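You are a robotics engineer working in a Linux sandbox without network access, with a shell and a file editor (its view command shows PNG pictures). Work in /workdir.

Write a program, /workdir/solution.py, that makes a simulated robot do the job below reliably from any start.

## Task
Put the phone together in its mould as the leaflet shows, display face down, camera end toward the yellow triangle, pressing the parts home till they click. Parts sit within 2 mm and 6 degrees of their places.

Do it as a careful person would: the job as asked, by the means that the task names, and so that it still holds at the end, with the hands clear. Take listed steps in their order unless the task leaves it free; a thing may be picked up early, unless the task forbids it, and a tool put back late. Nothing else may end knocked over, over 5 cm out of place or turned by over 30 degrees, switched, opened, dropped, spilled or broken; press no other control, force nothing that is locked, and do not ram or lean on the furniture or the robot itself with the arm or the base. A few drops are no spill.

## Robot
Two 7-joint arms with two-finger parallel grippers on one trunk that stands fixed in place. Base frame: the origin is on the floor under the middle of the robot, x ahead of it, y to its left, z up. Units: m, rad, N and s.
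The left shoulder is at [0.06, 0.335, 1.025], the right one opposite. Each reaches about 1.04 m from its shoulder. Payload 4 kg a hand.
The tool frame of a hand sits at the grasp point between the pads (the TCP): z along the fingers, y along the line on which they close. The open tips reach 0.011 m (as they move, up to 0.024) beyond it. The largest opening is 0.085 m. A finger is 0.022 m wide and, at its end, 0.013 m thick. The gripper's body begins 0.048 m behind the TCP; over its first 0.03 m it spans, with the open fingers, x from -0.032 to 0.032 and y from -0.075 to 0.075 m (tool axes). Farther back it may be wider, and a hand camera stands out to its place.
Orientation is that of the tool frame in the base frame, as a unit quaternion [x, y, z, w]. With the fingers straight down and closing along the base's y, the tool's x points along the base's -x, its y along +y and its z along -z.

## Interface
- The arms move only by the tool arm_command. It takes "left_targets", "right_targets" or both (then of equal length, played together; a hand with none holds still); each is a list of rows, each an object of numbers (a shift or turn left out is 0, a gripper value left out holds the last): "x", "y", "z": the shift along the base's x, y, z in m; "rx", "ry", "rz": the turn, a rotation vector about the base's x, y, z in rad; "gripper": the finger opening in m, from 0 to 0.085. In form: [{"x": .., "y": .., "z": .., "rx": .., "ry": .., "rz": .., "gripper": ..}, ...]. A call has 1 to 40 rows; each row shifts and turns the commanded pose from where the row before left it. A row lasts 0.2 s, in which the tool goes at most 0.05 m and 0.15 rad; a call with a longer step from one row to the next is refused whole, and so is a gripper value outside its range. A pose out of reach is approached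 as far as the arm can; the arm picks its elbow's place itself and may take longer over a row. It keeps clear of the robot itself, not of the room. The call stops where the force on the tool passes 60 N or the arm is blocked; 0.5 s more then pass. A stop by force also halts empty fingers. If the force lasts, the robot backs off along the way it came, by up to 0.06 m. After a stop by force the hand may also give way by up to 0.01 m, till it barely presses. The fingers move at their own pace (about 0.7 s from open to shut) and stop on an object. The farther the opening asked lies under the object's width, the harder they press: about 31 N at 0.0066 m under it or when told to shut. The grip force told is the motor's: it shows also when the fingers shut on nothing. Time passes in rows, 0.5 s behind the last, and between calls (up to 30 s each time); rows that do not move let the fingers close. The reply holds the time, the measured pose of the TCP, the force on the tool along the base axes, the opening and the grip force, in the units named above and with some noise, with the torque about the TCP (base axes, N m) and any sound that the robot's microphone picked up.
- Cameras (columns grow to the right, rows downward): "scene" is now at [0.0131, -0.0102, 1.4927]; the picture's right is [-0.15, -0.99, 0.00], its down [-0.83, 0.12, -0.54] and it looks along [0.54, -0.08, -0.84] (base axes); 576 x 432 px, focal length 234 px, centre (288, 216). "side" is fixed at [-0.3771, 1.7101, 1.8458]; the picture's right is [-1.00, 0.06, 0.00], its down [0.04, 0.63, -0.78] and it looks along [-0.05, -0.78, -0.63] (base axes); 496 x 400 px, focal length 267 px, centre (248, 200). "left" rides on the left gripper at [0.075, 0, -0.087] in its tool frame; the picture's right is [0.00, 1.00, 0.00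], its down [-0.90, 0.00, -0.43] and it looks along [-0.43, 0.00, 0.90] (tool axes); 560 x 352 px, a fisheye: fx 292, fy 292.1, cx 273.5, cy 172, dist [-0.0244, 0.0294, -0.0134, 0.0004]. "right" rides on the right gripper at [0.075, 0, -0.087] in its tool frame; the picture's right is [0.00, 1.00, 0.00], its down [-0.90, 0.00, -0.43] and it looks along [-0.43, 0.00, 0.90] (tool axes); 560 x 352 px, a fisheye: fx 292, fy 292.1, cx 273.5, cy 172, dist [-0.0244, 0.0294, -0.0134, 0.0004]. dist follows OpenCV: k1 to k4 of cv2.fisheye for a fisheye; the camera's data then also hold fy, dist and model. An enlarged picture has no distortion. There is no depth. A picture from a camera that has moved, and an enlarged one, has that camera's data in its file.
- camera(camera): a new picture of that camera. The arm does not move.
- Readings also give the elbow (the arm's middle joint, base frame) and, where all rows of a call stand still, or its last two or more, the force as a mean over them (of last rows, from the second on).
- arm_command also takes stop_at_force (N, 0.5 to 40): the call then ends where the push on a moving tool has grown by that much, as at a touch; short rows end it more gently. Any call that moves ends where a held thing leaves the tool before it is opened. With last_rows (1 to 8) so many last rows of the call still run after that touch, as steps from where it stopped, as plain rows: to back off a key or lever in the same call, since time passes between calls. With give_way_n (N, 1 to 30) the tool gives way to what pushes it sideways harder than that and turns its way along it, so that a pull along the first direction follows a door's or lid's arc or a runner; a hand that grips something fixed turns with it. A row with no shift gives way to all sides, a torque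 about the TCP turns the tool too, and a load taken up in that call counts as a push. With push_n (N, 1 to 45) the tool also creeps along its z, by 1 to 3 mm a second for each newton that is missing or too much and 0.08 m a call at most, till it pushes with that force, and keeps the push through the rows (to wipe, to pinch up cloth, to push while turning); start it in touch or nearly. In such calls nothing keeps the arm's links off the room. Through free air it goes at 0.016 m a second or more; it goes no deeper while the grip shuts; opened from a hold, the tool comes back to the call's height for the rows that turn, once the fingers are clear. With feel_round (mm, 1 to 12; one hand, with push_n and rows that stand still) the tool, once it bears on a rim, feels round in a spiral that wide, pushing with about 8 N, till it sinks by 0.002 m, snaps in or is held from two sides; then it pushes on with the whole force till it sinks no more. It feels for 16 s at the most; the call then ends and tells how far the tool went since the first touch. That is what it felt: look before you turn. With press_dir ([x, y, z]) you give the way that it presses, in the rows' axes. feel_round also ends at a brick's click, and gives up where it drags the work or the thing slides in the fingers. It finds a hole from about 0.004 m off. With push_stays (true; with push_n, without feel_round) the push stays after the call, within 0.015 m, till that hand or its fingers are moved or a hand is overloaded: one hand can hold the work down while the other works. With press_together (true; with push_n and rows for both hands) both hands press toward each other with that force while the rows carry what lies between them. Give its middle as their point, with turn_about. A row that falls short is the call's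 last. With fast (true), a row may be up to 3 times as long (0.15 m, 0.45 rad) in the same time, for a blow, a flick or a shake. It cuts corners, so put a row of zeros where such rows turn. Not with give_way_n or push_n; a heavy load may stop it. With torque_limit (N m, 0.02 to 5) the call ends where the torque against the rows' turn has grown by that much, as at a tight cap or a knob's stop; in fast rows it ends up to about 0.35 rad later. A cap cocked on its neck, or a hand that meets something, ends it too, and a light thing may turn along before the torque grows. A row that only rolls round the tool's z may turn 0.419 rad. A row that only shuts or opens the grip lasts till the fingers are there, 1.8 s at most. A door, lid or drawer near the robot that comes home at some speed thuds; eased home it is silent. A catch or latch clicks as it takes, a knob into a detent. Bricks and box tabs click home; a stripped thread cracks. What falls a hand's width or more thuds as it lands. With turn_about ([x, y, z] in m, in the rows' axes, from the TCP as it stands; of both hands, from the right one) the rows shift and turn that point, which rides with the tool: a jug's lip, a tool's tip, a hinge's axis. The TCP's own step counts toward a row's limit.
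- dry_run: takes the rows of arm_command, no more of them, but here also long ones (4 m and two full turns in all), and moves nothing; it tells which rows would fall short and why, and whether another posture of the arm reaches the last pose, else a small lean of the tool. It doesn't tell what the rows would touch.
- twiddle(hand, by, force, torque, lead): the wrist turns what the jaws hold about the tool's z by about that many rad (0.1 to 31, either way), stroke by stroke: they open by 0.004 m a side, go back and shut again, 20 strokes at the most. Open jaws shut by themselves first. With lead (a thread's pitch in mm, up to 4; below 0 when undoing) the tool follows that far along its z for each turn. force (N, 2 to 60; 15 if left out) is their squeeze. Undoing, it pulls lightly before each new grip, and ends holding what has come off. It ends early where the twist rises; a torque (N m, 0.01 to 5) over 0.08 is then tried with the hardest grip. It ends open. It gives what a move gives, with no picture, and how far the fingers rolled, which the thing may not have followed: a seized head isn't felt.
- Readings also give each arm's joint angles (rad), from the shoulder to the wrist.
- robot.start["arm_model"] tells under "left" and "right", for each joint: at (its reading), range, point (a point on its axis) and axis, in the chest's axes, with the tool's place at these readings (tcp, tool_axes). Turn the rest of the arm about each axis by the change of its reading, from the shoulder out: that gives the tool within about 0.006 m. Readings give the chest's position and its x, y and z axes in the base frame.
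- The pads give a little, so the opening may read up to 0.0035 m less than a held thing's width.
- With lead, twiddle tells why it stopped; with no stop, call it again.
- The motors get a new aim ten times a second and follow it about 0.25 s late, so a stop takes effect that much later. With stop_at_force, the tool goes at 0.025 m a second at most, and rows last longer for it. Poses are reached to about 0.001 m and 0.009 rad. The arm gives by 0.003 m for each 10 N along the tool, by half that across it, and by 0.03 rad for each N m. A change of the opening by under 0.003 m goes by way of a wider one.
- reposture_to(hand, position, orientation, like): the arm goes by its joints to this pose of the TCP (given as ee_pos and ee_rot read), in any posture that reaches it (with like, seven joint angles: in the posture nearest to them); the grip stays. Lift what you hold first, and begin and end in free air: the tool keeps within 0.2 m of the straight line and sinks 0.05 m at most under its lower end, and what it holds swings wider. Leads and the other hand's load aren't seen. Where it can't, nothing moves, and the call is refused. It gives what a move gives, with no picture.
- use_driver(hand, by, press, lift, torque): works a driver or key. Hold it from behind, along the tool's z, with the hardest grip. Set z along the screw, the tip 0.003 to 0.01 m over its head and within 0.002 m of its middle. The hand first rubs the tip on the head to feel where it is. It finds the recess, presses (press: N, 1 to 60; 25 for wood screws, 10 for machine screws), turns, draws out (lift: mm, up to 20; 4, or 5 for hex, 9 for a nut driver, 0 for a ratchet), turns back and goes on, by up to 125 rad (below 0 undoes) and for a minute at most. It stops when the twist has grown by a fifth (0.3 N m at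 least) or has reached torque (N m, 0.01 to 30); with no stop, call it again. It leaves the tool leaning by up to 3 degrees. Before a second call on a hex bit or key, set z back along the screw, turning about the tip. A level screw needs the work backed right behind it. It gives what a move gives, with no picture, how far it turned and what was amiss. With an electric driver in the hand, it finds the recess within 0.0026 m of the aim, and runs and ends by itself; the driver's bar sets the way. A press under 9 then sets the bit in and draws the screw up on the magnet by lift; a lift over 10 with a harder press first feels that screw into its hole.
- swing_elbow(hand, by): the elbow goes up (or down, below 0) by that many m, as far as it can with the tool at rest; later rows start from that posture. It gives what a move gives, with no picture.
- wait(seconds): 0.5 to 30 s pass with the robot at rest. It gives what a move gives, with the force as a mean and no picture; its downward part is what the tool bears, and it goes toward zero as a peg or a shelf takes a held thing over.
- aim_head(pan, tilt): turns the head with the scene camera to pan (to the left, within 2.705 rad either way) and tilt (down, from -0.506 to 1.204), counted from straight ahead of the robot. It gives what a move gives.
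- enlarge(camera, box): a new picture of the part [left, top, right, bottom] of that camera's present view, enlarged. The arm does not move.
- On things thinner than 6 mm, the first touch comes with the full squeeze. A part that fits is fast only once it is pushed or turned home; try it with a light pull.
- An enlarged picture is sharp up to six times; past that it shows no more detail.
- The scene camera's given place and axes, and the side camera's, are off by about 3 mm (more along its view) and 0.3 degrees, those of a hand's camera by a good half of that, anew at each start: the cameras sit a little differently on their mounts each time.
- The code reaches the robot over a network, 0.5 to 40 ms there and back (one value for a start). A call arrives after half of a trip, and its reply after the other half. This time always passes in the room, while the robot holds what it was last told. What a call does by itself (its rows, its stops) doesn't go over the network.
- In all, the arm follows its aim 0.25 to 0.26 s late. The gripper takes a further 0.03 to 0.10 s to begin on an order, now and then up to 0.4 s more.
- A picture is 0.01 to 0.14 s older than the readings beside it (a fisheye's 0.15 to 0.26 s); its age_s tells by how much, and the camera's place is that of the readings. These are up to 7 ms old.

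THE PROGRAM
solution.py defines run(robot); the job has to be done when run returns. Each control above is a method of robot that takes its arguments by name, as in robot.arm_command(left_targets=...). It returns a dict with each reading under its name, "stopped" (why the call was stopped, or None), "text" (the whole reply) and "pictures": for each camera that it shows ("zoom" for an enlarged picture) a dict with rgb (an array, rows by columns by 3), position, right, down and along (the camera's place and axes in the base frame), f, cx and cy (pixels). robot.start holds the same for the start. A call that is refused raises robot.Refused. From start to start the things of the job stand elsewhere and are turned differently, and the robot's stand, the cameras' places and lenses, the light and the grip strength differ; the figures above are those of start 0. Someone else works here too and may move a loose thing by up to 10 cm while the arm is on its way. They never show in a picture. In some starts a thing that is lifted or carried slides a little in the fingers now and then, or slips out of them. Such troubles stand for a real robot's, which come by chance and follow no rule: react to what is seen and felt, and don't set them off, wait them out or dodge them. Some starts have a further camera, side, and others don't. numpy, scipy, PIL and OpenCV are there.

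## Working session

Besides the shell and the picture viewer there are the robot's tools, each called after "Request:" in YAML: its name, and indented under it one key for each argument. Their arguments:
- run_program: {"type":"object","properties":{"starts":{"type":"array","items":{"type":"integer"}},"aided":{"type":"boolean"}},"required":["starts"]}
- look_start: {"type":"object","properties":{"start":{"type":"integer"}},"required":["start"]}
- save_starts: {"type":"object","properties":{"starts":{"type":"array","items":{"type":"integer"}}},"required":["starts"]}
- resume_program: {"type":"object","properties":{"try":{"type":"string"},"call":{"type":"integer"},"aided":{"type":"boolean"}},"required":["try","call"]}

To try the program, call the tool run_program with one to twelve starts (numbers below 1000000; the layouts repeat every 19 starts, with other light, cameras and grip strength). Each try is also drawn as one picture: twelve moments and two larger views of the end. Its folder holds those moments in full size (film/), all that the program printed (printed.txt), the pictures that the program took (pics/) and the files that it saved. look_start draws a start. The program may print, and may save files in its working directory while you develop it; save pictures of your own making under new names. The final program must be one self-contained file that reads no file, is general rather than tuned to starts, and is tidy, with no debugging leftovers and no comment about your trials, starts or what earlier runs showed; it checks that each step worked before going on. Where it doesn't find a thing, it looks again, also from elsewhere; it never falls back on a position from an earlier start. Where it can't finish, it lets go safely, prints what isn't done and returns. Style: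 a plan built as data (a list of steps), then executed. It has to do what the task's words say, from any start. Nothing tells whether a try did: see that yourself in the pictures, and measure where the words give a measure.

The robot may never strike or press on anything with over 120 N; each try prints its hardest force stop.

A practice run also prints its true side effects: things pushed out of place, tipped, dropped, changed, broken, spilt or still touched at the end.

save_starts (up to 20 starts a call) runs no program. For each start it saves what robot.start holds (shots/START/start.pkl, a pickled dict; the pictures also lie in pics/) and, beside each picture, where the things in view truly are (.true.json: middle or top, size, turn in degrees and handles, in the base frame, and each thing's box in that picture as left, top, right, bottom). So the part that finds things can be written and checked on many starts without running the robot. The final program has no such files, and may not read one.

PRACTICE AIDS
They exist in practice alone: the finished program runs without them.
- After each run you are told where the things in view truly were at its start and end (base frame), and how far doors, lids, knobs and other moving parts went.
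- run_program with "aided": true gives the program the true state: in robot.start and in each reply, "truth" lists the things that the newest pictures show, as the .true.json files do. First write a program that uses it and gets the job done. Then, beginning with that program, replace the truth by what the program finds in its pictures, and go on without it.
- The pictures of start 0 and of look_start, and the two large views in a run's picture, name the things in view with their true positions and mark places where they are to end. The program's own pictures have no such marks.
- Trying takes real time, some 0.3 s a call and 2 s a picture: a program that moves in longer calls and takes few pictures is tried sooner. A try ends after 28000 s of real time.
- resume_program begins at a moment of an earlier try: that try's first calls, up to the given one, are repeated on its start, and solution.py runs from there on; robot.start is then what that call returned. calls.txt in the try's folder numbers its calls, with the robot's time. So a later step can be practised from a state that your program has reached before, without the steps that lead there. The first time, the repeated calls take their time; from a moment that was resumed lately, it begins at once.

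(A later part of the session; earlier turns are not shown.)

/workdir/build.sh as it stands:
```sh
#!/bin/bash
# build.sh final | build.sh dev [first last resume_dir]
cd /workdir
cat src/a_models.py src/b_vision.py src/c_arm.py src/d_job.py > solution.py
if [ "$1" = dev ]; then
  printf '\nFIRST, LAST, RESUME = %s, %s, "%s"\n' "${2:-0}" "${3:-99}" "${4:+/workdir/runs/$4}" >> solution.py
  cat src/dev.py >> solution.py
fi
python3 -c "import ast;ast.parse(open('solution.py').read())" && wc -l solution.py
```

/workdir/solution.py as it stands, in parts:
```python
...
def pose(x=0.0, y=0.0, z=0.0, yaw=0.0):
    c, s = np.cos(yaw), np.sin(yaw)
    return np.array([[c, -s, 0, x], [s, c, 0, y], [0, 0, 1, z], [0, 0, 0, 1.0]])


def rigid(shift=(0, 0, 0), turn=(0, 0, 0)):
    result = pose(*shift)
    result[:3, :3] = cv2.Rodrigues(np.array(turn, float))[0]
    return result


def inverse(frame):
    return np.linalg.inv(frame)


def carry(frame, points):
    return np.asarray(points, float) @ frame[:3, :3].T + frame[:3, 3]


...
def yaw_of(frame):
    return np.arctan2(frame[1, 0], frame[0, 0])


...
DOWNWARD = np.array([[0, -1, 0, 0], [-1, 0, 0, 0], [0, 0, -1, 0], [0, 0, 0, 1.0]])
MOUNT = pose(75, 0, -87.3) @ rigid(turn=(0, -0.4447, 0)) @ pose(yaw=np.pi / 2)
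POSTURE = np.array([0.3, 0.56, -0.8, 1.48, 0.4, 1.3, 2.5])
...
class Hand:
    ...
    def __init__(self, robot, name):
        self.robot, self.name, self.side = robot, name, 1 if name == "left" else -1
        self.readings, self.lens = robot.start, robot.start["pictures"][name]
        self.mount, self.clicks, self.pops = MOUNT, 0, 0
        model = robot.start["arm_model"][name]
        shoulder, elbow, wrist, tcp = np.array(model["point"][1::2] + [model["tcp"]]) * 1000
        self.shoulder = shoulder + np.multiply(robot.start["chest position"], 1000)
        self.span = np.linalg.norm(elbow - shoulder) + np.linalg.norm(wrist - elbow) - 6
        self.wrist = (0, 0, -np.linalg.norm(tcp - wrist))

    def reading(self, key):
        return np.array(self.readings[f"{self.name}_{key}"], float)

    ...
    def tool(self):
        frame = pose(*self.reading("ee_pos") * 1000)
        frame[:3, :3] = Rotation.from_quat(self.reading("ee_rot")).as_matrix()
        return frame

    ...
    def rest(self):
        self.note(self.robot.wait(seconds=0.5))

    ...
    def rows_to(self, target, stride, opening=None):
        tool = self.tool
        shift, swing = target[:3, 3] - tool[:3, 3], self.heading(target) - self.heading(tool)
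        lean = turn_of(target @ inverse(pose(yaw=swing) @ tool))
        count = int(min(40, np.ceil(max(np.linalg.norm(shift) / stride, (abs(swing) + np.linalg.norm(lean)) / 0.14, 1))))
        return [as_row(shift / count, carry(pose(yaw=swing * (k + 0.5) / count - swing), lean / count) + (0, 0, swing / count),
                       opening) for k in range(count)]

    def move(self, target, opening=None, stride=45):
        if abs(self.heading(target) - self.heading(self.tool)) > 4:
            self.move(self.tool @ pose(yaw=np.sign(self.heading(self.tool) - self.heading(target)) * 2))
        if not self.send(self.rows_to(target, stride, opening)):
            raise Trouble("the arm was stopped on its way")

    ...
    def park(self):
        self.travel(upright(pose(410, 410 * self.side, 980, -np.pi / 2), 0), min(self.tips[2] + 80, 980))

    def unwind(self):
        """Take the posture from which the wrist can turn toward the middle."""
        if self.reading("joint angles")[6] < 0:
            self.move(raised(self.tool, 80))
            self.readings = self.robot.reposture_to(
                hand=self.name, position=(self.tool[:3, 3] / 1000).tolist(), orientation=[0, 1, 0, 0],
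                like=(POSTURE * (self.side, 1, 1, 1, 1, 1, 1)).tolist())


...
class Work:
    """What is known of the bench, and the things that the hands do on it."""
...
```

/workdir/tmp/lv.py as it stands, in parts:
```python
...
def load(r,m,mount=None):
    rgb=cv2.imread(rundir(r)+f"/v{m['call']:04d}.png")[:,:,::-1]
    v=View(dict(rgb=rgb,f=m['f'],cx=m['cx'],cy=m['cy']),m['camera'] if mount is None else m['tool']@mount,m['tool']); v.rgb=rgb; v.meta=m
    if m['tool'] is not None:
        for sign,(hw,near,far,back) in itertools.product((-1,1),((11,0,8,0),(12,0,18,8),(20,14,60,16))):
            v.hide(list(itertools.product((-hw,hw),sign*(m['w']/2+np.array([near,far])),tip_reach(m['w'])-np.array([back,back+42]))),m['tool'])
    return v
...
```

```bash
cd /workdir && sed -n 689,760p runs/043_start23/log.txt | cut -c1-200; echo ......; sed -n 1409,1453p runs/043_start23/log.txt | cut -c1-200;  echo ......; sed -n 1568,1610p runs/043_start23/log.txt | cut -c1-200
```

```text
== 9 charging board (call 950)
    ov269 locate charging board s=0.64 at [80.67 79.92 -5.  ] deg [ 0.   -0.    7.33] moved [-0.38 -0.12 -0.  ]
      score 0.75
    ov270 locate charging board s=0.88 at [80.77 79.8  -5.  ] deg [-0.   -0.    8.29] moved [ 0.09 -0.14 -0.  ]
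      score 0.68
      tri z -5.3 gap 0.0
    ov271 inspect charging board s=0.77 at [80.75 80.02 -5.37] deg [-0.   -0.    8.17] moved [ 0.01  0.02 -0.04]
    ov272 inspect charging board s=0.88 at [80.77 79.8  -5.  ] deg [-0.   -0.    8.29] moved [-0.01  0.   -0.  ]
  SEEN [('charging board', array([81., 79., -3.]), -82.0, 0, [0.753, 0.757])]
  [956] ways(0): WAYS 3.7 b2.7 x [  0.  -10.5   0.9   8.8] tilt 0.00 | 2.8 b2.8 x [ 0.   0.  -2.  16.8] tilt 0.00 | 2.8 b2.8 y [ 0.   -0.08 -2.   21.65] tilt 0.00
  [961] settle(3): 0.0 miss [ 0.43 -0.3  -0.22] [-0.  2.  3.] tips [81.98 68.98 -3.89] w=14.0 gf=0.0 F=[-0.7 -0.2 -0.2]
  [962] grip(1): tips [81.73 69.13 -1.4 ] w=5.2 gf=4.8 F=[-1.6 -0.8  4.7]
  [963] grip(1): tips [81.68 69.18 -1.6 ] w=10.1 gf=0.1 F=[ 0.1 -0.7  0.2]
charging board: the fingers did not close on it
    likeliest [(0.65, (81, 79)), (0.63, (81, 79)), (0.49, (81, 79)), (0.39, (81, 79)), (0.36, (75, 123))] 0s
    ov273 locate charging board s=0.73 at [81.28 80.11 -5.  ] deg [ 0.   -0.    7.82] moved [-0.26 -0.05 -0.  ]
      score 0.70
    ov274 locate charging board s=0.84 at [81.11 80.23 -5.  ] deg [-0.   -0.    8.71] moved [-0.15 -0.26 -0.  ]
      score 0.64
      tri z -4.6 gap 0.0
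    ov275 inspect charging board s=0.78 at [81.15 80.   -4.65] deg [-0.   -0.    8.45] moved [ 0.01  0.03 -0.08]
    ov276 inspect charging board s=0.77 at [81.2  80.01 -4.68] deg [-0.32 -1.33  8.46] moved [ 0.06  0.04 -0.32]
    ov277 inspect charging board s=0.85 at [81.11 80.23 -5.  ] deg [-0.   -0.    8.71] moved [-0.01  0.02 -0.  ]
  SEEN [('charging board', array([82., 80., -3.]), -81.0, 0, [0.753, 0.757])]
  [975] ways(0): WAYS 3.0 b2.7 x [  0.  -10.5   0.9   8.8] tilt 0.00 | 2.8 b2.8 x [ 0.   0.  -2.  16.8] tilt 0.00 | 2.8 b2.8 y [ 0.   -0.07 -2.   21.65] tilt 0.00
  [978] settle(1): 0.0 miss [ 0.37  0.22 -0.12] [2. 6. 0.] tips [82.92 69.48 -4.  ] w=13.8 gf=0.1 F=[-0.2  0.2 -1.2]
  [979] grip(1): tips [83.02 69.48 -3.88] w=9.0 gf=19.4 F=[ 0.2  0.1 -0.5]
    ov278 in_hand charging board s=0.81 at [81.18 80.82 25.  ] deg [ 0.04 -0.43  8.72] moved [-0.4   0.02 -0.  ]
    ov279 in_hand charging board s=0.80 at [81.14 80.82 25.  ] deg [ 0.03 -0.34  8.72] moved [-0.04  0.01 -0.  ]
    route [81.18 80.82] [[31.  4.]] [  6.67 -49.47]
DROP charging board [30.52  4.36 22.92]
charging board: forced drop
    likeliest [(0.65, (37, 14)), (0.62, (37, 14)), (0.58, (37, 14)), (0.54, (37, 14)), (0.39, (37, 15))] 0s
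    ov280 locate charging board s=0.47 at [35.39 16.16 -5.  ] deg [-0.   -0.    8.98] moved [ 0.08 -0.54 -0.  ]
      score 0.48
    ov281 locate charging board s=0.68 at [37.22 14.51 -5.  ] deg [-0.   -0.    9.46] moved [-0.23 -0.03 -0.  ]
      score 0.57
    ov282 locate earpiece s=0.16 at [35.18 18.03 -5.  ] deg [   0.     -0.   -145.28] moved [ 0.32  0.23 -0.  ]
      score 0.06
    ov283 locate board cover s=0.32 at [34.05 12.02 -5.  ] deg [   0.     -0.   -175.43] moved [ 0.28  0.39 -0.  ]
      score 0.41
    ov284 locate main camera s=0.14 at [40.22 18.55 -5.  ] deg [-0.   -0.   -6.38] moved [-0.11 -0.21 -0.  ]
      score 0.41
    ov285 locate loudspeaker s=0.27 at [33.25 12.97 -5.  ] deg [  0.    -0.   -88.25] moved [0.32 0.13 0.  ]
      score 0.43
    ov286 locate port cover s=0.38 at [39.14 12.98 -5.  ] deg [  0.     0.   -80.63] moved [-0.24  0.    0.  ]
      score 0.09
    ov287 locate lens cover s=0.15 at [33.81 10.72 -5.  ] deg [  -0.      0.   -120.98] moved [-0.17 -0.49 -0.  ]
      score 0.41
      tri z -10.4 gap 0.2
    ov288 locate charging board s=0.62 at [ 36.9  18.  -10.4] deg [-0.   -0.    8.75] moved [ 0.18 -0.06 -0.  ]
      score 0.51
    ov289 locate charging board s=0.91 at [ 37.21  17.88 -10.4 ] deg [-0.   -0.    9.08] moved [-0.11 -0.17 -0.  ]
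      score 0.59
      tri z -11.1 gap 0.1
    ov290 inspect charging board s=0.75 at [ 37.17  18.21 -11.02] deg [-0.   -0.    9.05] moved [ 0.   -0.07  0.07]
    ov291 inspect charging board s=0.75 at [ 37.18  18.25 -11.13] deg [ 0.03 -0.8   8.93] moved [ 0.02 -0.03 -0.04]
    ov292 inspect charging board s=0.94 at [ 37.01  19.33 -13.  ] deg [ 0.   -0.    9.05] moved [ 0.   -0.03  0.  ]
  SEEN [('charging board', array([38., 18., -9.]), -81.0, 0, [0.747, 0.751])]
  [1002] ways(0): WAYS -2.0 b0.0 x [  0.  -10.5   0.9   8.8] tilt 0.00 | -3.0 b0.0 x [ 0.   0.  -2.  16.8] tilt 0.00 | -3.0 b0.0 y [ 0.   -0.07 -2.   21.65] tilt 0.00
  [1006] settle(2): 0.4 miss [-0.   -0.22 -0.42] [ 6.  0. -2.] tips [38.44  8.96  5.1 ] w=13.7 gf=0.3 F=[0.3 0.1 3. ]
  [1007] grip(1): tips [38.9   8.11  4.5 ] w=5.2 gf=0.1 F=[-0.7  0.3  2. ]
  [1008] grip(1): tips [40.15  8.92  5.1 ] w=13.2 gf=0.0 F=[-0.4 -1.9  2.9]
  [1013] settle(5): 0.0 miss [-0.25 -0.26 -0.42] [ 4. -2. -0.] tips [38.4   9.21  5.1 ] w=13.2 gf=0.1 F=[0.2 0.  2.2]
  [1014] grip(1): tips [38.1   9.23  4.72] w=4.7 gf=0.2 F=[-0.9  0.3  1. ]
  [1015] grip(1): tips [39.55  9.81  4.9 ] w=13.8 gf=0.1 F=[-0.2 -1.4  3.7]
  [1018] settle(3): 0.0 miss [ 0.08  0.18 -0.12] [-6.  6. -0.] tips [38.84  8.88  4.8 ] w=13.8 gf=0.0 F=[ 0.8 -0.8  2.4]
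  [1019] grip(1): tips [38.85  8.24  4.19] w=5.5 gf=0.0 F=[0.4 0.2 1. ]
  [1020] grip(1): tips [39.65  8.54  4.9 ] w=10.4 gf=0.1 F=[-0.1 -2.1  1.6]
charging board: the fingers did not close on it
    likeliest [(0.62, (37, 15)), (0.59, (37, 15)), (0.55, (37, 15)), (0.52, (37, 15)), (0.37, (37, 15))] 0s
    ov293 locate charging board s=0.48 at [35.3  16.12 -5.  ] deg [-0.   -0.    8.97] moved [-0.05 -0.3  -0.  ]
......
    route [-181.96  124.84] [[-133.   43.]] [ 0.34 -7.  ]
    ov528 in_hand battery s=0.77 at [-0.1  -7.19 12.41] deg [0.23 0.57 0.28] moved [0.02 0.02 0.  ]
    ov529 in_hand battery s=0.79 at [-0.1  -7.24 12.41] deg [0.24 0.49 0.29] moved [0.02 0.38 0.  ]
    ov530 register middle frame s=0.58 at [-0.07  0.5   2.5 ] deg [ 0.   -0.   -0.08] moved [0.01 0.1  0.  ]
  [1900] drop_of(0): 1.80
  [1923] settle(22): 0.0 miss [-0.02 -0.4   0.09] [-6.  0.  2.] tips [-0.34 -7.79  6.65] w=44.3 gf=15.5 F=[ 0.   0.1 -0.4]
    ov531 in_hand battery s=0.90 at [-0.52 -6.89  5.71] deg [ 0.01  1.03 -0.18] moved [ 0.02 -0.    0.  ]
    ov532 in_hand battery s=0.90 at [-0.52 -6.91  5.71] deg [ 0.01  1.03 -0.18] moved [0.02 0.38 0.  ]
    ov533 register middle frame s=0.65 at [-0.07  0.15  2.5 ] deg [ 0.   -0.    0.03] moved [-0.    0.05  0.  ]
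  [1925] drop_of(0): 1.80
  [1933] settle(8): 0.0 miss [-0.11 -0.1   0.19] [-2.  2.  8.] tips [-0.05 -8.04  6.55] w=44.3 gf=15.1 F=[-0.1  0.   1.2]
    ov534 in_hand battery s=0.88 at [-0.17 -7.04  5.51] deg [ 0.12  0.96 -0.41] moved [-0.  0.  0.]
    ov535 in_hand battery s=0.88 at [-0.17 -7.05  5.51] deg [ 0.12  0.96 -0.41] moved [0.   0.39 0.  ]
    ov536 register middle frame s=0.75 at [0.23 0.34 2.5 ] deg [ 0.   -0.   -0.02] moved [-0.1  -0.22  0.  ]
  [1935] drop_of(0): 1.80
  [1937] arm_command ['heard: snap', 'stopped in row 3 (left hand): the held thing left the tool; the commanded pose is now the measured one']
battery: it slipped out of the fingers
    likeliest [(0.86, (0, -2)), (0.74, (0, -2)), (0.73, (0, -2)), (0.7, (0, -2)), (0.62, (0, -2))] 1s
    ov537 locate battery s=0.53 at [-3.34 -4.1  -5.  ] deg [ 0.   -0.    0.02] moved [0.12 0.03 0.  ]
      score 0.81
    ov538 locate battery s=0.56 at [ 1.7 -0.4 -5. ] deg [0. 0. 0.] moved [0.18 0.18 0.  ]
      score 0.80
    ov539 locate main board s=0.18 at [-1.8  -1.42 -5.  ] deg [ 0.   -0.   89.18] moved [ 0.2   0.28 -0.  ]
      score 0.07
    ov540 locate link cable s=0.09 at [ 4.48  2.53 -5.  ] deg [ 0.   -0.   39.33] moved [0.16 0.11 0.  ]
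      score 0.22
      tri z 5.7 gap 1.0
    ov541 locate battery s=0.92 at [-1.28 -8.14  5.75] deg [ 0.    0.   -0.19] moved [ 0.03 -0.15  0.  ]
      score 0.81
    ov542 locate battery s=0.69 at [-0.36 -8.56  5.75] deg [ 0.   -0.   -0.55] moved [-0.04 -0.02 -0.  ]
      score 0.74
      tri z 3.9 gap 0.4
    ov543 inspect battery s=0.90 at [-0.34 -7.55  4.33] deg [ 0.   -0.   -0.06] moved [-0.   -0.02  0.42]
    ov544 inspect battery s=0.82 at [-0.39 -7.91  4.32] deg [2.13 0.55 0.39] moved [-0.05  0.01  0.02]
    ov545 inspect battery s=0.87 at [-0.32 -6.84  3.55] deg [ 0.   -0.    0.06] moved [0.01 0.26 0.  ]
  SEEN [('small battery', array([-0., -8.,  6.]), -90.0, 0, [0.762, 0.766])]
  [1960] grip(1): tips [-4.51 -7.38 20.  ] w=0.1 gf=18.2 F=[ 0.  -0.4 -0.3]
  [1961] settle(0): 0.0 miss [ 0.33  0.22 -0.  ] [ 2.  6. -2.] tips [-4.56 -7.39 11.3 ] w=0.1 gf=17.7 F=[ 0.7  0.1 -0.3]
  [1970] bear(9): clicks 1 10.4/-1 8.9/0 8.6/2 8.5/3 8.5/4 8.5/6 8.4/8 8.2/9 8.2/11 tips [-4.26 -7.19  8.2 ] w=0.1 gf=17.1 F=[-1.1  0.8 11.3]
  [1971] press(13): PROUD 0.12
    ov546 register middle frame s=0.68 at [ 0.19 -0.04  2.5 ] deg [ 0.   -0.   -0.03] moved [-0.04  0.03  0.  ]
    ov547 examine battery s=0.88 at [ 0.19 -7.54  3.9 ] deg [ 0.15  0.01 -0.07] moved [-0.04 -0.1   0.  ]
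  [1974] examine(3): LIES [ 0.  -0.1  0. ] deg [ 0.15  0.01 -0.04]
  TRUTH [('small battery', [0.497, -0.115, 0.764], -90.0, 0, [0.762, 0.766])]
== done battery calls 177 real 578s
......
    route [-93.49 119.29] [] [10.04 -7.54]
    ov590 in_hand link cable s=0.79 at [10.86 -8.18 14.1 ] deg [-0.1  -0.57  0.05] moved [ 0.01 -0.03  0.  ]
    ov591 in_hand link cable s=0.82 at [10.94 -8.18 14.1 ] deg [-0.1  -1.62  0.03] moved [ 0.09 -0.03  0.  ]
    ov592 register middle frame s=0.65 at [0.52 0.6  2.5 ] deg [ 0.   -0.   -0.09] moved [-0.07 -0.16  0.  ]
  [2124] drop_of(0): 3.67
  [2128] settle(3): 0.0 miss [ 0.21  0.16 -0.14] [-6. -4. -2.] tips [10.55 -7.3   8.98] w=10.9 gf=15.0 F=[ 0.  -0.4  0.5]
    ov593 in_hand link cable s=0.78 at [10.67 -7.22  9.8 ] deg [-0.21 -0.07  0.06] moved [0.05 0.01 0.  ]
    ov594 register middle frame s=0.66 at [0.29 0.82 2.5 ] deg [ 0.   -0.   -0.03] moved [ 0.17 -0.18  0.  ]
  [2130] drop_of(0): 3.67
  [2141] settle(11): 0.0 miss [ 0.29 -0.27  0.37] [-2. -2. -6.] tips [ 9.84 -7.16  8.48] w=10.9 gf=14.9 F=[0.3 0.5 0.4]
    ov595 in_hand link cable s=0.84 at [10.03 -6.96  9.11] deg [-0.09 -0.37  0.3 ] moved [-0.03  0.02  0.  ]
    ov596 register middle frame s=0.64 at [0.31 0.6  2.5 ] deg [ 0.   -0.   -0.05] moved [ 0.02 -0.22  0.  ]
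  [2144] grip(1): tips [10.04 -7.16  8.48] w=12.9 gf=0.0 F=[ 0.1  0.8 -0.1]
  [2148] grip(1): tips [10.64 -6.31 21.9 ] w=0.0 gf=21.6 F=[-0.1  0.8 -0.7]
  [2152] settle(3): 0.0 miss [-0.3  -0.22  0.2 ] [6. 4. 3.] tips [ 9.94 -6.61 12.  ] w=0.0 gf=21.6 F=[-0.6  0.4  0.1]
  [2155] arm_command ['heard: snap']
  [2157] arm_command ['heard: pop']
  [2157] bear(5): clicks 1 10.1/0 9.7/1 8.7/3 8.6/3 8.3/6 tips [10.14 -6.21  8.3 ] w=0.0 gf=16.9 F=[-1.   0.5  6. ]
  [2158] press(13): PROUD -0.78
    ov597 register middle frame s=0.81 at [0.39 0.64 2.5 ] deg [ 0.   -0.   -0.08] moved [0.08 0.04 0.  ]
    ov598 examine link cable s=0.83 at [ 9.97 -7.09  5.41] deg [-0.36 -0.51 -0.02] moved [-0.19 -0.18 -0.18]
  [2164] examine(6): LIES [-0.26 -0.22 -0.39] deg [-0.36 -0.51  0.06]
  [2166] grip(1): tips [10.04 -7.01 21.3 ] w=0.1 gf=21.9 F=[-0.2  0.  -0.8]
  [2169] settle(2): 0.0 miss [ 0.14  0.62 -0.3 ] [ 2.  4. -3.] tips [10.84 -7.01 12.5 ] w=0.1 gf=22.0 F=[0.6 0.4 0.2]
  [2179] bear(10): clicks 1 11.1/-0 10.1/-0 8.6/2 8.7/2 8.6/3 8.5/6 8.4/8 8.3/8 8.3/10 8.2/12 tips [11.39 -6.71  8.2 ] w=0.1 gf=17.1 F=[-0.6 -1.5 11.8]
  [2180] press(16): PROUD -0.77
    ov599 register middle frame s=0.78 at [-0.12  0.43  2.5 ] deg [ 0.   -0.   -0.05] moved [-0.11 -0.22  0.  ]
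    ov600 examine link cable s=0.83 at [ 9.36 -7.8   6.37] deg [-0.42  1.64  0.13] moved [-0.07 -0.12  0.37]
  [2186] examine(6): LIES [-0.36 -0.72  0.57] deg [-0.42  1.64  0.18]
  [2206] settle(18): 0.0 miss [0.4  0.07 0.62] [-4. -8.  5.] tips [ 9.8 -8.2  8.2] w=14.6 gf=0.1 F=[-1.  -0.1 -0.1]
  [2207] grip(1): tips [ 9.9  -7.76  8.49] w=9.9 gf=0.1 F=[-0.7 -0.3 -0.2]
  [2212] settle(5): 0.0 miss [ 0.03  0.22 -0.08] [ 6. -0. -1.] tips [ 9.94 -7.11  8.89] w=9.9 gf=0.1 F=[ 0.6 -1.   0.1]
  [2213] grip(1): tips [ 9.89 -7.01  8.38] w=12.9 gf=0.0 F=[ 0.1  0.1 -0.6]
  [2214] centre(28): CENTRED
  [2217] grip(1): tips [ 9.39 -7.91 21.5 ] w=0.0 gf=22.2 F=[-0.9  0.2 -1.1]
  [2220] settle(2): 0.0 miss [-0.02 -0.08  0.1 ] [-2.  2. -1.] tips [ 9.64 -7.06 12.1 ] w=0.0 gf=21.8 F=[-0.4  1.2  0.4]
  [2229] bear(9): clicks 1 10.8/1 9.7/0 8.6/2 8.5/4 8.4/6 8.3/9 8.3/10 8.2/11 8.2/11 tips [10.29 -6.46  8.2 ] w=0.0 gf=17.3 F=[-1.3  0.  11.1]
  [2230] press(16): PROUD -0.78
    ov601 register middle frame s=0.71 at [0.28 0.8  2.5 ] deg [ 0.   -0.   -0.13] moved [ 0.   -0.02  0.  ]
    ov602 examine link cable s=0.95 at [ 9.35 -6.97  5.8 ] deg [ 0.01  0.   -0.35] moved [ 0.01  0.11 -0.  ]
  [2233] examine(3): LIES [-0.76 -0.26 -0.  ] deg [ 0.01  0.   -0.21]
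  TRUTH [('link cable', [0.498, -0.124, 0.765], -90.0, 0, [0.764, 0.767])]
== done link cable calls 259 real 721s
```

```bash
cd /workdir && cat > tmp/e15.py <<'E'

def _run(robot):
    robot.start['arm_model'] = pickle.load(open('/workdir/shots/3/start.pkl', 'rb'))['arm_model']
    w = Work(robot); h = w.hand = w.hands[1]; h.rest(); M = pose(505, -65.2, 757.8, -np.pi / 2)
    def show(s): print('R', s, h.reading('joint angles'), h.reading('elbow'), h.tool[:3, 3])
    show('now')
    def tgt(heading, lean, y, distance):
        camera = pose(*carry(M, (0, y, 0)), yaw_of(M) - heading * np.pi / 2) @ DOWNWARD @ rigid(turn=(0, -lean, 0)) @ pose(z=-distance, yaw=np.pi / 2)
        return camera @ inverse(MOUNT)
    T = tgt(1, 0.75, -30, 215); print('R target', T[:3, 3], np.linalg.norm(carry(T, h.wrist) - h.shoulder))
    print('R', robot.dry_run(right_targets=h.rows_to(T, 45))['text'].replace('\n', ' ')[:140]); print(robot.dry_run(right_targets=h.rows_to(T, 45))['text'])
    h.move(T); show('moved'); print(h.readings['text'])
    h.park(); show('parked')
    h.readings = robot.reposture_to(hand='right', position=(h.tool[:3, 3] / 1000).tolist(), orientation=[0, 1, 0, 0], like=(POSTURE * (-1, 1, 1, 1, 1, 1, 1)).tolist()); show('reposture')
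    for v in ((0, 0.45, 0, 215), (1, 0.55, 50, 150), (1, 0.75, -30, 215), (1, 0.3, 0, 260), (1.6, 0.55, 0, 180)):
        T = tgt(*v); h.move(T); show(f'{v} {np.linalg.norm(h.tool[:3,3]-T[:3,3]):.1f}')
    h.park(); show('parked')
    h = w.hand = w.hands[0]; h.rest(); show('left')
TAIL = 50
E
./build.sh dev 0 99 043_start23 && cat tmp/e15.py >> solution.py
```

```text
1469 solution.py
```

Request:
resume_program:
  try: "043_start22"
  call: 72

```text
start 22: the program ran to its end; ended at 124 s after 15 calls; force stops 0; side effects: none; picture: runs/044_start22/film.png
truly, at the start (base frame, m): cleaned display middle [0.425, 0.136, 0.754], turned -91.0 degrees; earpiece middle [0.43, -0.262, 0.755], turned -90.0 degrees; selfie camera middle [0.478, -0.262, 0.755], turned -90.0 degrees; vibration motor middle [0.526, -0.262, 0.755], turned -90.0 degrees; middle frame middle [0.424, 0.046, 0.755], turned -91.0 degrees; main board middle [0.535, 0.135, 0.754], turned -91.0 degrees; board cover middle [0.534, 0.045, 0.754], turned -91.0 degrees; small battery middle [0.609, 0.134, 0.755], turned -91.0 degrees; link cable middle [0.608, 0.044, 0.755], turned -91.0 degrees; phone back middle [0.473, -0.172, 0.756], turned -90.0 degrees; charging board middle [0.593, -0.159, 0.755], turned -90.0 degrees; main camera middle [0.594, -0.217, 0.755], turned -90.0 degrees; wide camera middle [0.594, -0.275, 0.755], turned -90.0 degrees; loudspeaker middle [0.657, -0.159, 0.755], turned -90.0 degrees; port cover middle [0.658, -0.217, 0.755], turned -90.0 degrees; lens cover middle [0.658, -0.275, 0.754], turned -90.0 degrees
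truly, at the end (base frame, m): cleaned display middle [0.425, 0.136, 0.754], turned -91.0 degrees; earpiece middle [0.43, -0.262, 0.755], turned -90.0 degrees; selfie camera middle [0.478, -0.262, 0.755], turned -90.0 degrees; vibration motor middle [0.526, -0.262, 0.755], turned -90.0 degrees; middle frame middle [0.424, 0.046, 0.755], turned -91.0 degrees; main board middle [0.535, 0.135, 0.754], turned -91.0 degrees; board cover middle [0.534, 0.045, 0.754], turned -91.0 degrees; small battery middle [0.609, 0.134, 0.755], turned -91.0 degrees; link cable middle [0.608, 0.044, 0.755], turned -91.0 degrees; phone back middle [0.473, -0.172, 0.756], turned -90.0 degrees; charging board middle [0.593, -0.159, 0.755], turned -90.0 degrees; main camera middle [0.594, -0.217, 0.755], turned -90.0 degrees; wide camera middle [0.594, -0.275, 0.755], turned -90.0 degrees; loudspeaker middle [0.657, -0.159, 0.755], turned -90.0 degrees; port cover middle [0.658, -0.217, 0.755], turned -90.0 degrees; lens cover middle [0.658, -0.275, 0.754], turned -90.0 degrees
R now [ 3.06 -1.39  1.59  1.43  1.46  1.65  0.76] [ 0.47 -0.35  1.11] [557.6 -72.3 809.6]
R target [475.   -16.42 854.39] 599.5665943450439
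R right hand would fall short: row 1, 2, 3, 4, 5, 6 (row 1: joint 1 at its end (1 is at the shoulder); short by 0.018 m and 0.087 rad; another
right hand would fall short: row 1, 2, 3, 4, 5, 6 (row 1: joint 1 at its end (1 is at the shoulder); short by 0.018 m and 0.087 rad; another posture o
R moved [ 3.06 -1.39  1.59  1.43  1.46  1.65  0.75] [ 0.47 -0.35  1.11] [557.6 -72.3 809.5]
time_s: 91.4
left_ee_pos: [0.4109, 0.4104, 1.0054]
left_ee_rot: [0.001, 1.0, 0.0, 0.0]
left_ft_force: [-0.2, 0.3, 0.0]
left_torque: [-0.01, -0.01, -0.02]
left_grip_width: 0.085
left_finger_force: 0.0
left_joint angles: [-1.026, 0.319, -1.031, 1.784, 0.291, 1.203, 3.054]
left_elbow: [0.1173, 0.4424, 1.4251]
right_ee_pos: [0.5576, -0.0723, 0.8095]
right_ee_rot: [0.499, 0.865, -0.025, 0.045]
right_ft_force: [0.7, 0.6, -0.3]
right_torque: [0.01, -0.01, -0.01]
right_grip_width: 0.0853
right_finger_force: 0.0
right_joint angles: [3.061, -1.386, 1.59, 1.426, 1.456, 1.653, 0.754]
right_elbow: [0.4724, -0.3512, 1.1085]
right hand out of reach, approached as far as the arm can: row 1 (row 1: joint 1 at its end (1 is at the shoulder); short by 0.018 m and 0.087 rad)
right joints allow a turn about the tool's z of: [3.84, -2.269]
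chest position: [-0.0001, 0.0, 1.0248]
chest axes: [[1.0, 0.0, 0.0], [0.0, 1.0, 0.0], [0.0, 0.0, 1.0]]
head pan, tilt: [0.0, 0.942]
R parked [ 2.15 -1.25  0.94  1.83  1.03  2.04  2.06] [ 0.28 -0.66  1.16] [ 410.4 -410.8 1003.4]
R reposture [-1.18  0.72 -1.64  1.79  0.73  1.46  2.55] [ 0.15 -0.59  1.35] [ 410.5 -410.8 1003. ]
R (0, 0.45, 0, 215) 0.5 [-0.04  0.95 -1.13  1.56  0.9   1.22  1.89] [ 0.4  -0.35  1.27] [487.1 -65.4 864.9]
R (1, 0.55, 50, 150) 0.6 [ 0.19  0.98 -0.69  1.31  0.71  1.16  0.57] [ 0.4  -0.27  1.26] [555.1 -71.1 807. ]
R (1, 0.75, -30, 215) 1.7 [ 0.47  0.93 -0.63  1.25  0.68  1.41  0.39] [ 0.36 -0.19  1.28] [475.8 -15.  853.9]
R (1, 0.3, 0, 260) 1.0 [-0.02  0.76 -0.89  1.5   0.53  1.06  0.63] [ 0.35 -0.34  1.33] [504.8 -50.8 909.5]
R (1.6, 0.55, 0, 180) 0.8 [ 0.28  0.86 -0.5   1.36  0.42  1.13 -0.23] [ 0.37 -0.25  1.3 ] [513.2 -58.4 832.7]
R parked [-1.2   0.64 -1.56  1.78  0.65  1.39  2.65] [ 0.14 -0.56  1.36] [ 410.9 -410.5 1003.9]
R left [-1.03  0.32 -1.03  1.78  0.29  1.2   3.05] [0.12 0.44 1.43] [ 410.8  410.5 1005.4]
```

```bash
cd /workdir && python3 - <<'E'
import pickle,numpy as np,glob
for k in range(19):
    s=pickle.load(open(f'/workdir/shots/{k}/start.pkl','rb')); print(k,'R',np.round(s['right_joint angles'],1),'L',np.round(s['left_joint angles'],1),np.round(s['right_ee_pos'],2),np.round(s['left_ee_pos'],2))
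E
head -12 runs/043_start22/calls.txt
```

```text
0 R [ 0.6  0.6  1.   1.5 -0.5  1.3 -2.7] L [ 0.1  0.5 -0.5  1.4  0.2  1.3  2.6] [ 0.54 -0.34  0.99] [0.52 0.16 0.99]
1 R [-0.4  0.6 -1.   1.6  0.5  1.3  2.4] L [-0.1  0.3 -0.7  1.4  0.2  1.5  2.5] [ 0.49 -0.23  0.99] [0.43 0.16 1.09]
2 R [-0.8  0.6 -1.5  1.6  0.6  1.5  2.4] L [ 0.1  0.3 -0.5  1.4  0.2  1.4  2.5] [ 0.45 -0.31  1.05] [0.44 0.13 1.07]
3 R [-0.7  0.7 -1.5  1.6  0.7  1.5  2.4] L [ 0.1  0.6 -0.6  1.3  0.3  1.4  2.5] [ 0.46 -0.28  1.03] [0.53 0.11 1.  ]
4 R [ 0.3  0.6  0.9  1.4 -0.4  1.3 -2.5] L [ 0.4  0.7 -0.3  0.8  0.2  1.7  2.5] [ 0.54 -0.45  0.99] [0.54 0.03 1.07]
5 R [-0.7  0.6 -1.2  1.5  0.6  1.4  2.6] L [ 0.2  0.4 -0.4  1.4  0.1  1.4  2.5] [ 0.5  -0.33  1.01] [0.45 0.11 1.07]
6 R [-0.   0.6 -0.7  1.4  0.4  1.3  2.5] L [-0.2  0.4 -0.7  1.5  0.3  1.3  2.7] [ 0.52 -0.15  0.99] [0.49 0.23 1.03]
7 R [ 0.   0.4 -0.6  1.5  0.2  1.3  2.5] L [-0.4  0.5 -1.   1.5  0.4  1.4  2.6] [ 0.44 -0.13  1.04] [0.49 0.24 1.03]
8 R [-0.6  0.5 -1.3  1.4  0.5  1.6  2.5] L [-0.2  0.5 -0.8  1.4  0.4  1.4  2.5] [ 0.48 -0.26  1.08] [0.51 0.18 1.04]
9 R [-0.7  0.7 -1.5  1.6  0.7  1.4  2.3] L [ 0.1  0.5 -0.5  1.3  0.2  1.4  2.6] [ 0.47 -0.28  1.01] [0.53 0.14 1.03]
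10 R [-0.4  0.6 -1.1  1.4  0.5  1.5  2.4] L [-0.1  0.5 -0.8  1.4  0.4  1.3  2.5] [ 0.5  -0.22  1.05] [0.51 0.18 1.  ]
11 R [-0.6  0.6 -1.4  1.5  0.6  1.5  2.4] L [ 0.   0.5 -0.5  1.4  0.2  1.3  2.6] [ 0.48 -0.26  1.04] [0.52 0.17 1.01]
12 R [ 0.5  0.5  1.2  1.4 -0.4  1.5 -2.6] L [ 0.   0.6 -0.7  1.3  0.4  1.4  2.5] [ 0.5  -0.41  1.07] [0.53 0.14 1.02]
13 R [-0.8  0.6 -1.5  1.5  0.6  1.5  2.4] L [ 0.1  0.6 -0.5  1.3  0.3  1.3  2.5] [ 0.46 -0.29  1.06] [0.53 0.11 0.99]
14 R [-0.1  0.3 -0.8  1.5  0.2  1.4  2.5] L [-0.   0.2 -0.5  1.5  0.1  1.4  2.7] [ 0.43 -0.16  1.06] [0.42 0.2  1.08]
15 R [-0.8  0.7 -1.5  1.6  0.7  1.5  2.4] L [ 0.4  0.5 -0.3  1.4  0.1  1.3  2.4] [ 0.45 -0.3   1.03] [0.46 0.06 1.02]
16 R [-0.7  0.6 -1.4  1.5  0.6  1.5  2.4] L [-0.1  0.5 -0.6  1.5  0.3  1.2  2.6] [ 0.47 -0.28  1.06] [0.51 0.19 0.98]
17 R [ 0.2  0.3 -0.5  1.4  0.2  1.4  2.5] L [-0.2  0.5 -0.8  1.4  0.4  1.4  2.5] [ 0.44 -0.12  1.07] [0.51 0.19 1.02]
18 R [-0.3  0.6 -0.9  1.4  0.5  1.3  2.5] L [-0.1  0.3 -0.6  1.5  0.2  1.4  2.6] [ 0.53 -0.23  1.  ] [0.43 0.17 1.08]
1 2.5 s arm_command
2 3.6 s arm_command
3 4.8 s aim_head
4 4.8 s enlarge
5 9.6 s arm_command
6 10.7 s wait
7 10.7 s enlarge
8 11.8 s arm_command
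9 12.9 s arm_command
10 17.9 s arm_command
11 19.0 s arm_command
12 20.1 s arm_command
```

```bash
cd /workdir; cat build.sh; wc -l src/*.py; cat tmp/sub.py
```

```text
#!/bin/bash
# build.sh final | build.sh dev [first last resume_dir]
cd /workdir
cat src/a_models.py src/b_vision.py src/c_arm.py src/d_job.py > solution.py
if [ "$1" = dev ]; then
  printf '\nFIRST, LAST, RESUME = %s, %s, "%s"\n' "${2:-0}" "${3:-99}" "${4:+/workdir/runs/$4}" >> solution.py
  cat src/dev.py >> solution.py
fi
python3 -c "import ast;ast.parse(open('solution.py').read())" && wc -l solution.py
  214 src/a_models.py
  252 src/b_vision.py
  217 src/c_arm.py
  649 src/d_job.py
  135 src/dev.py
 1467 total
def sub(path, a, b, n=1):
    s=open(path).read(); assert s.count(a)>=1, a; assert n==0 or s.count(a)==n, (s.count(a), a); open(path,'w').write(s.replace(a,b))
def cut(path, a, b, new=''):
    s=open(path).read(); i=s.index(a); j=s.index(b,i) if b else len(s); open(path,'w').write(s[:i]+new+s[j:])
A,B,C,D,DEV=['/workdir/src/'+n+'.py' for n in ('a_models','b_vision','c_arm','d_job','dev')]
```

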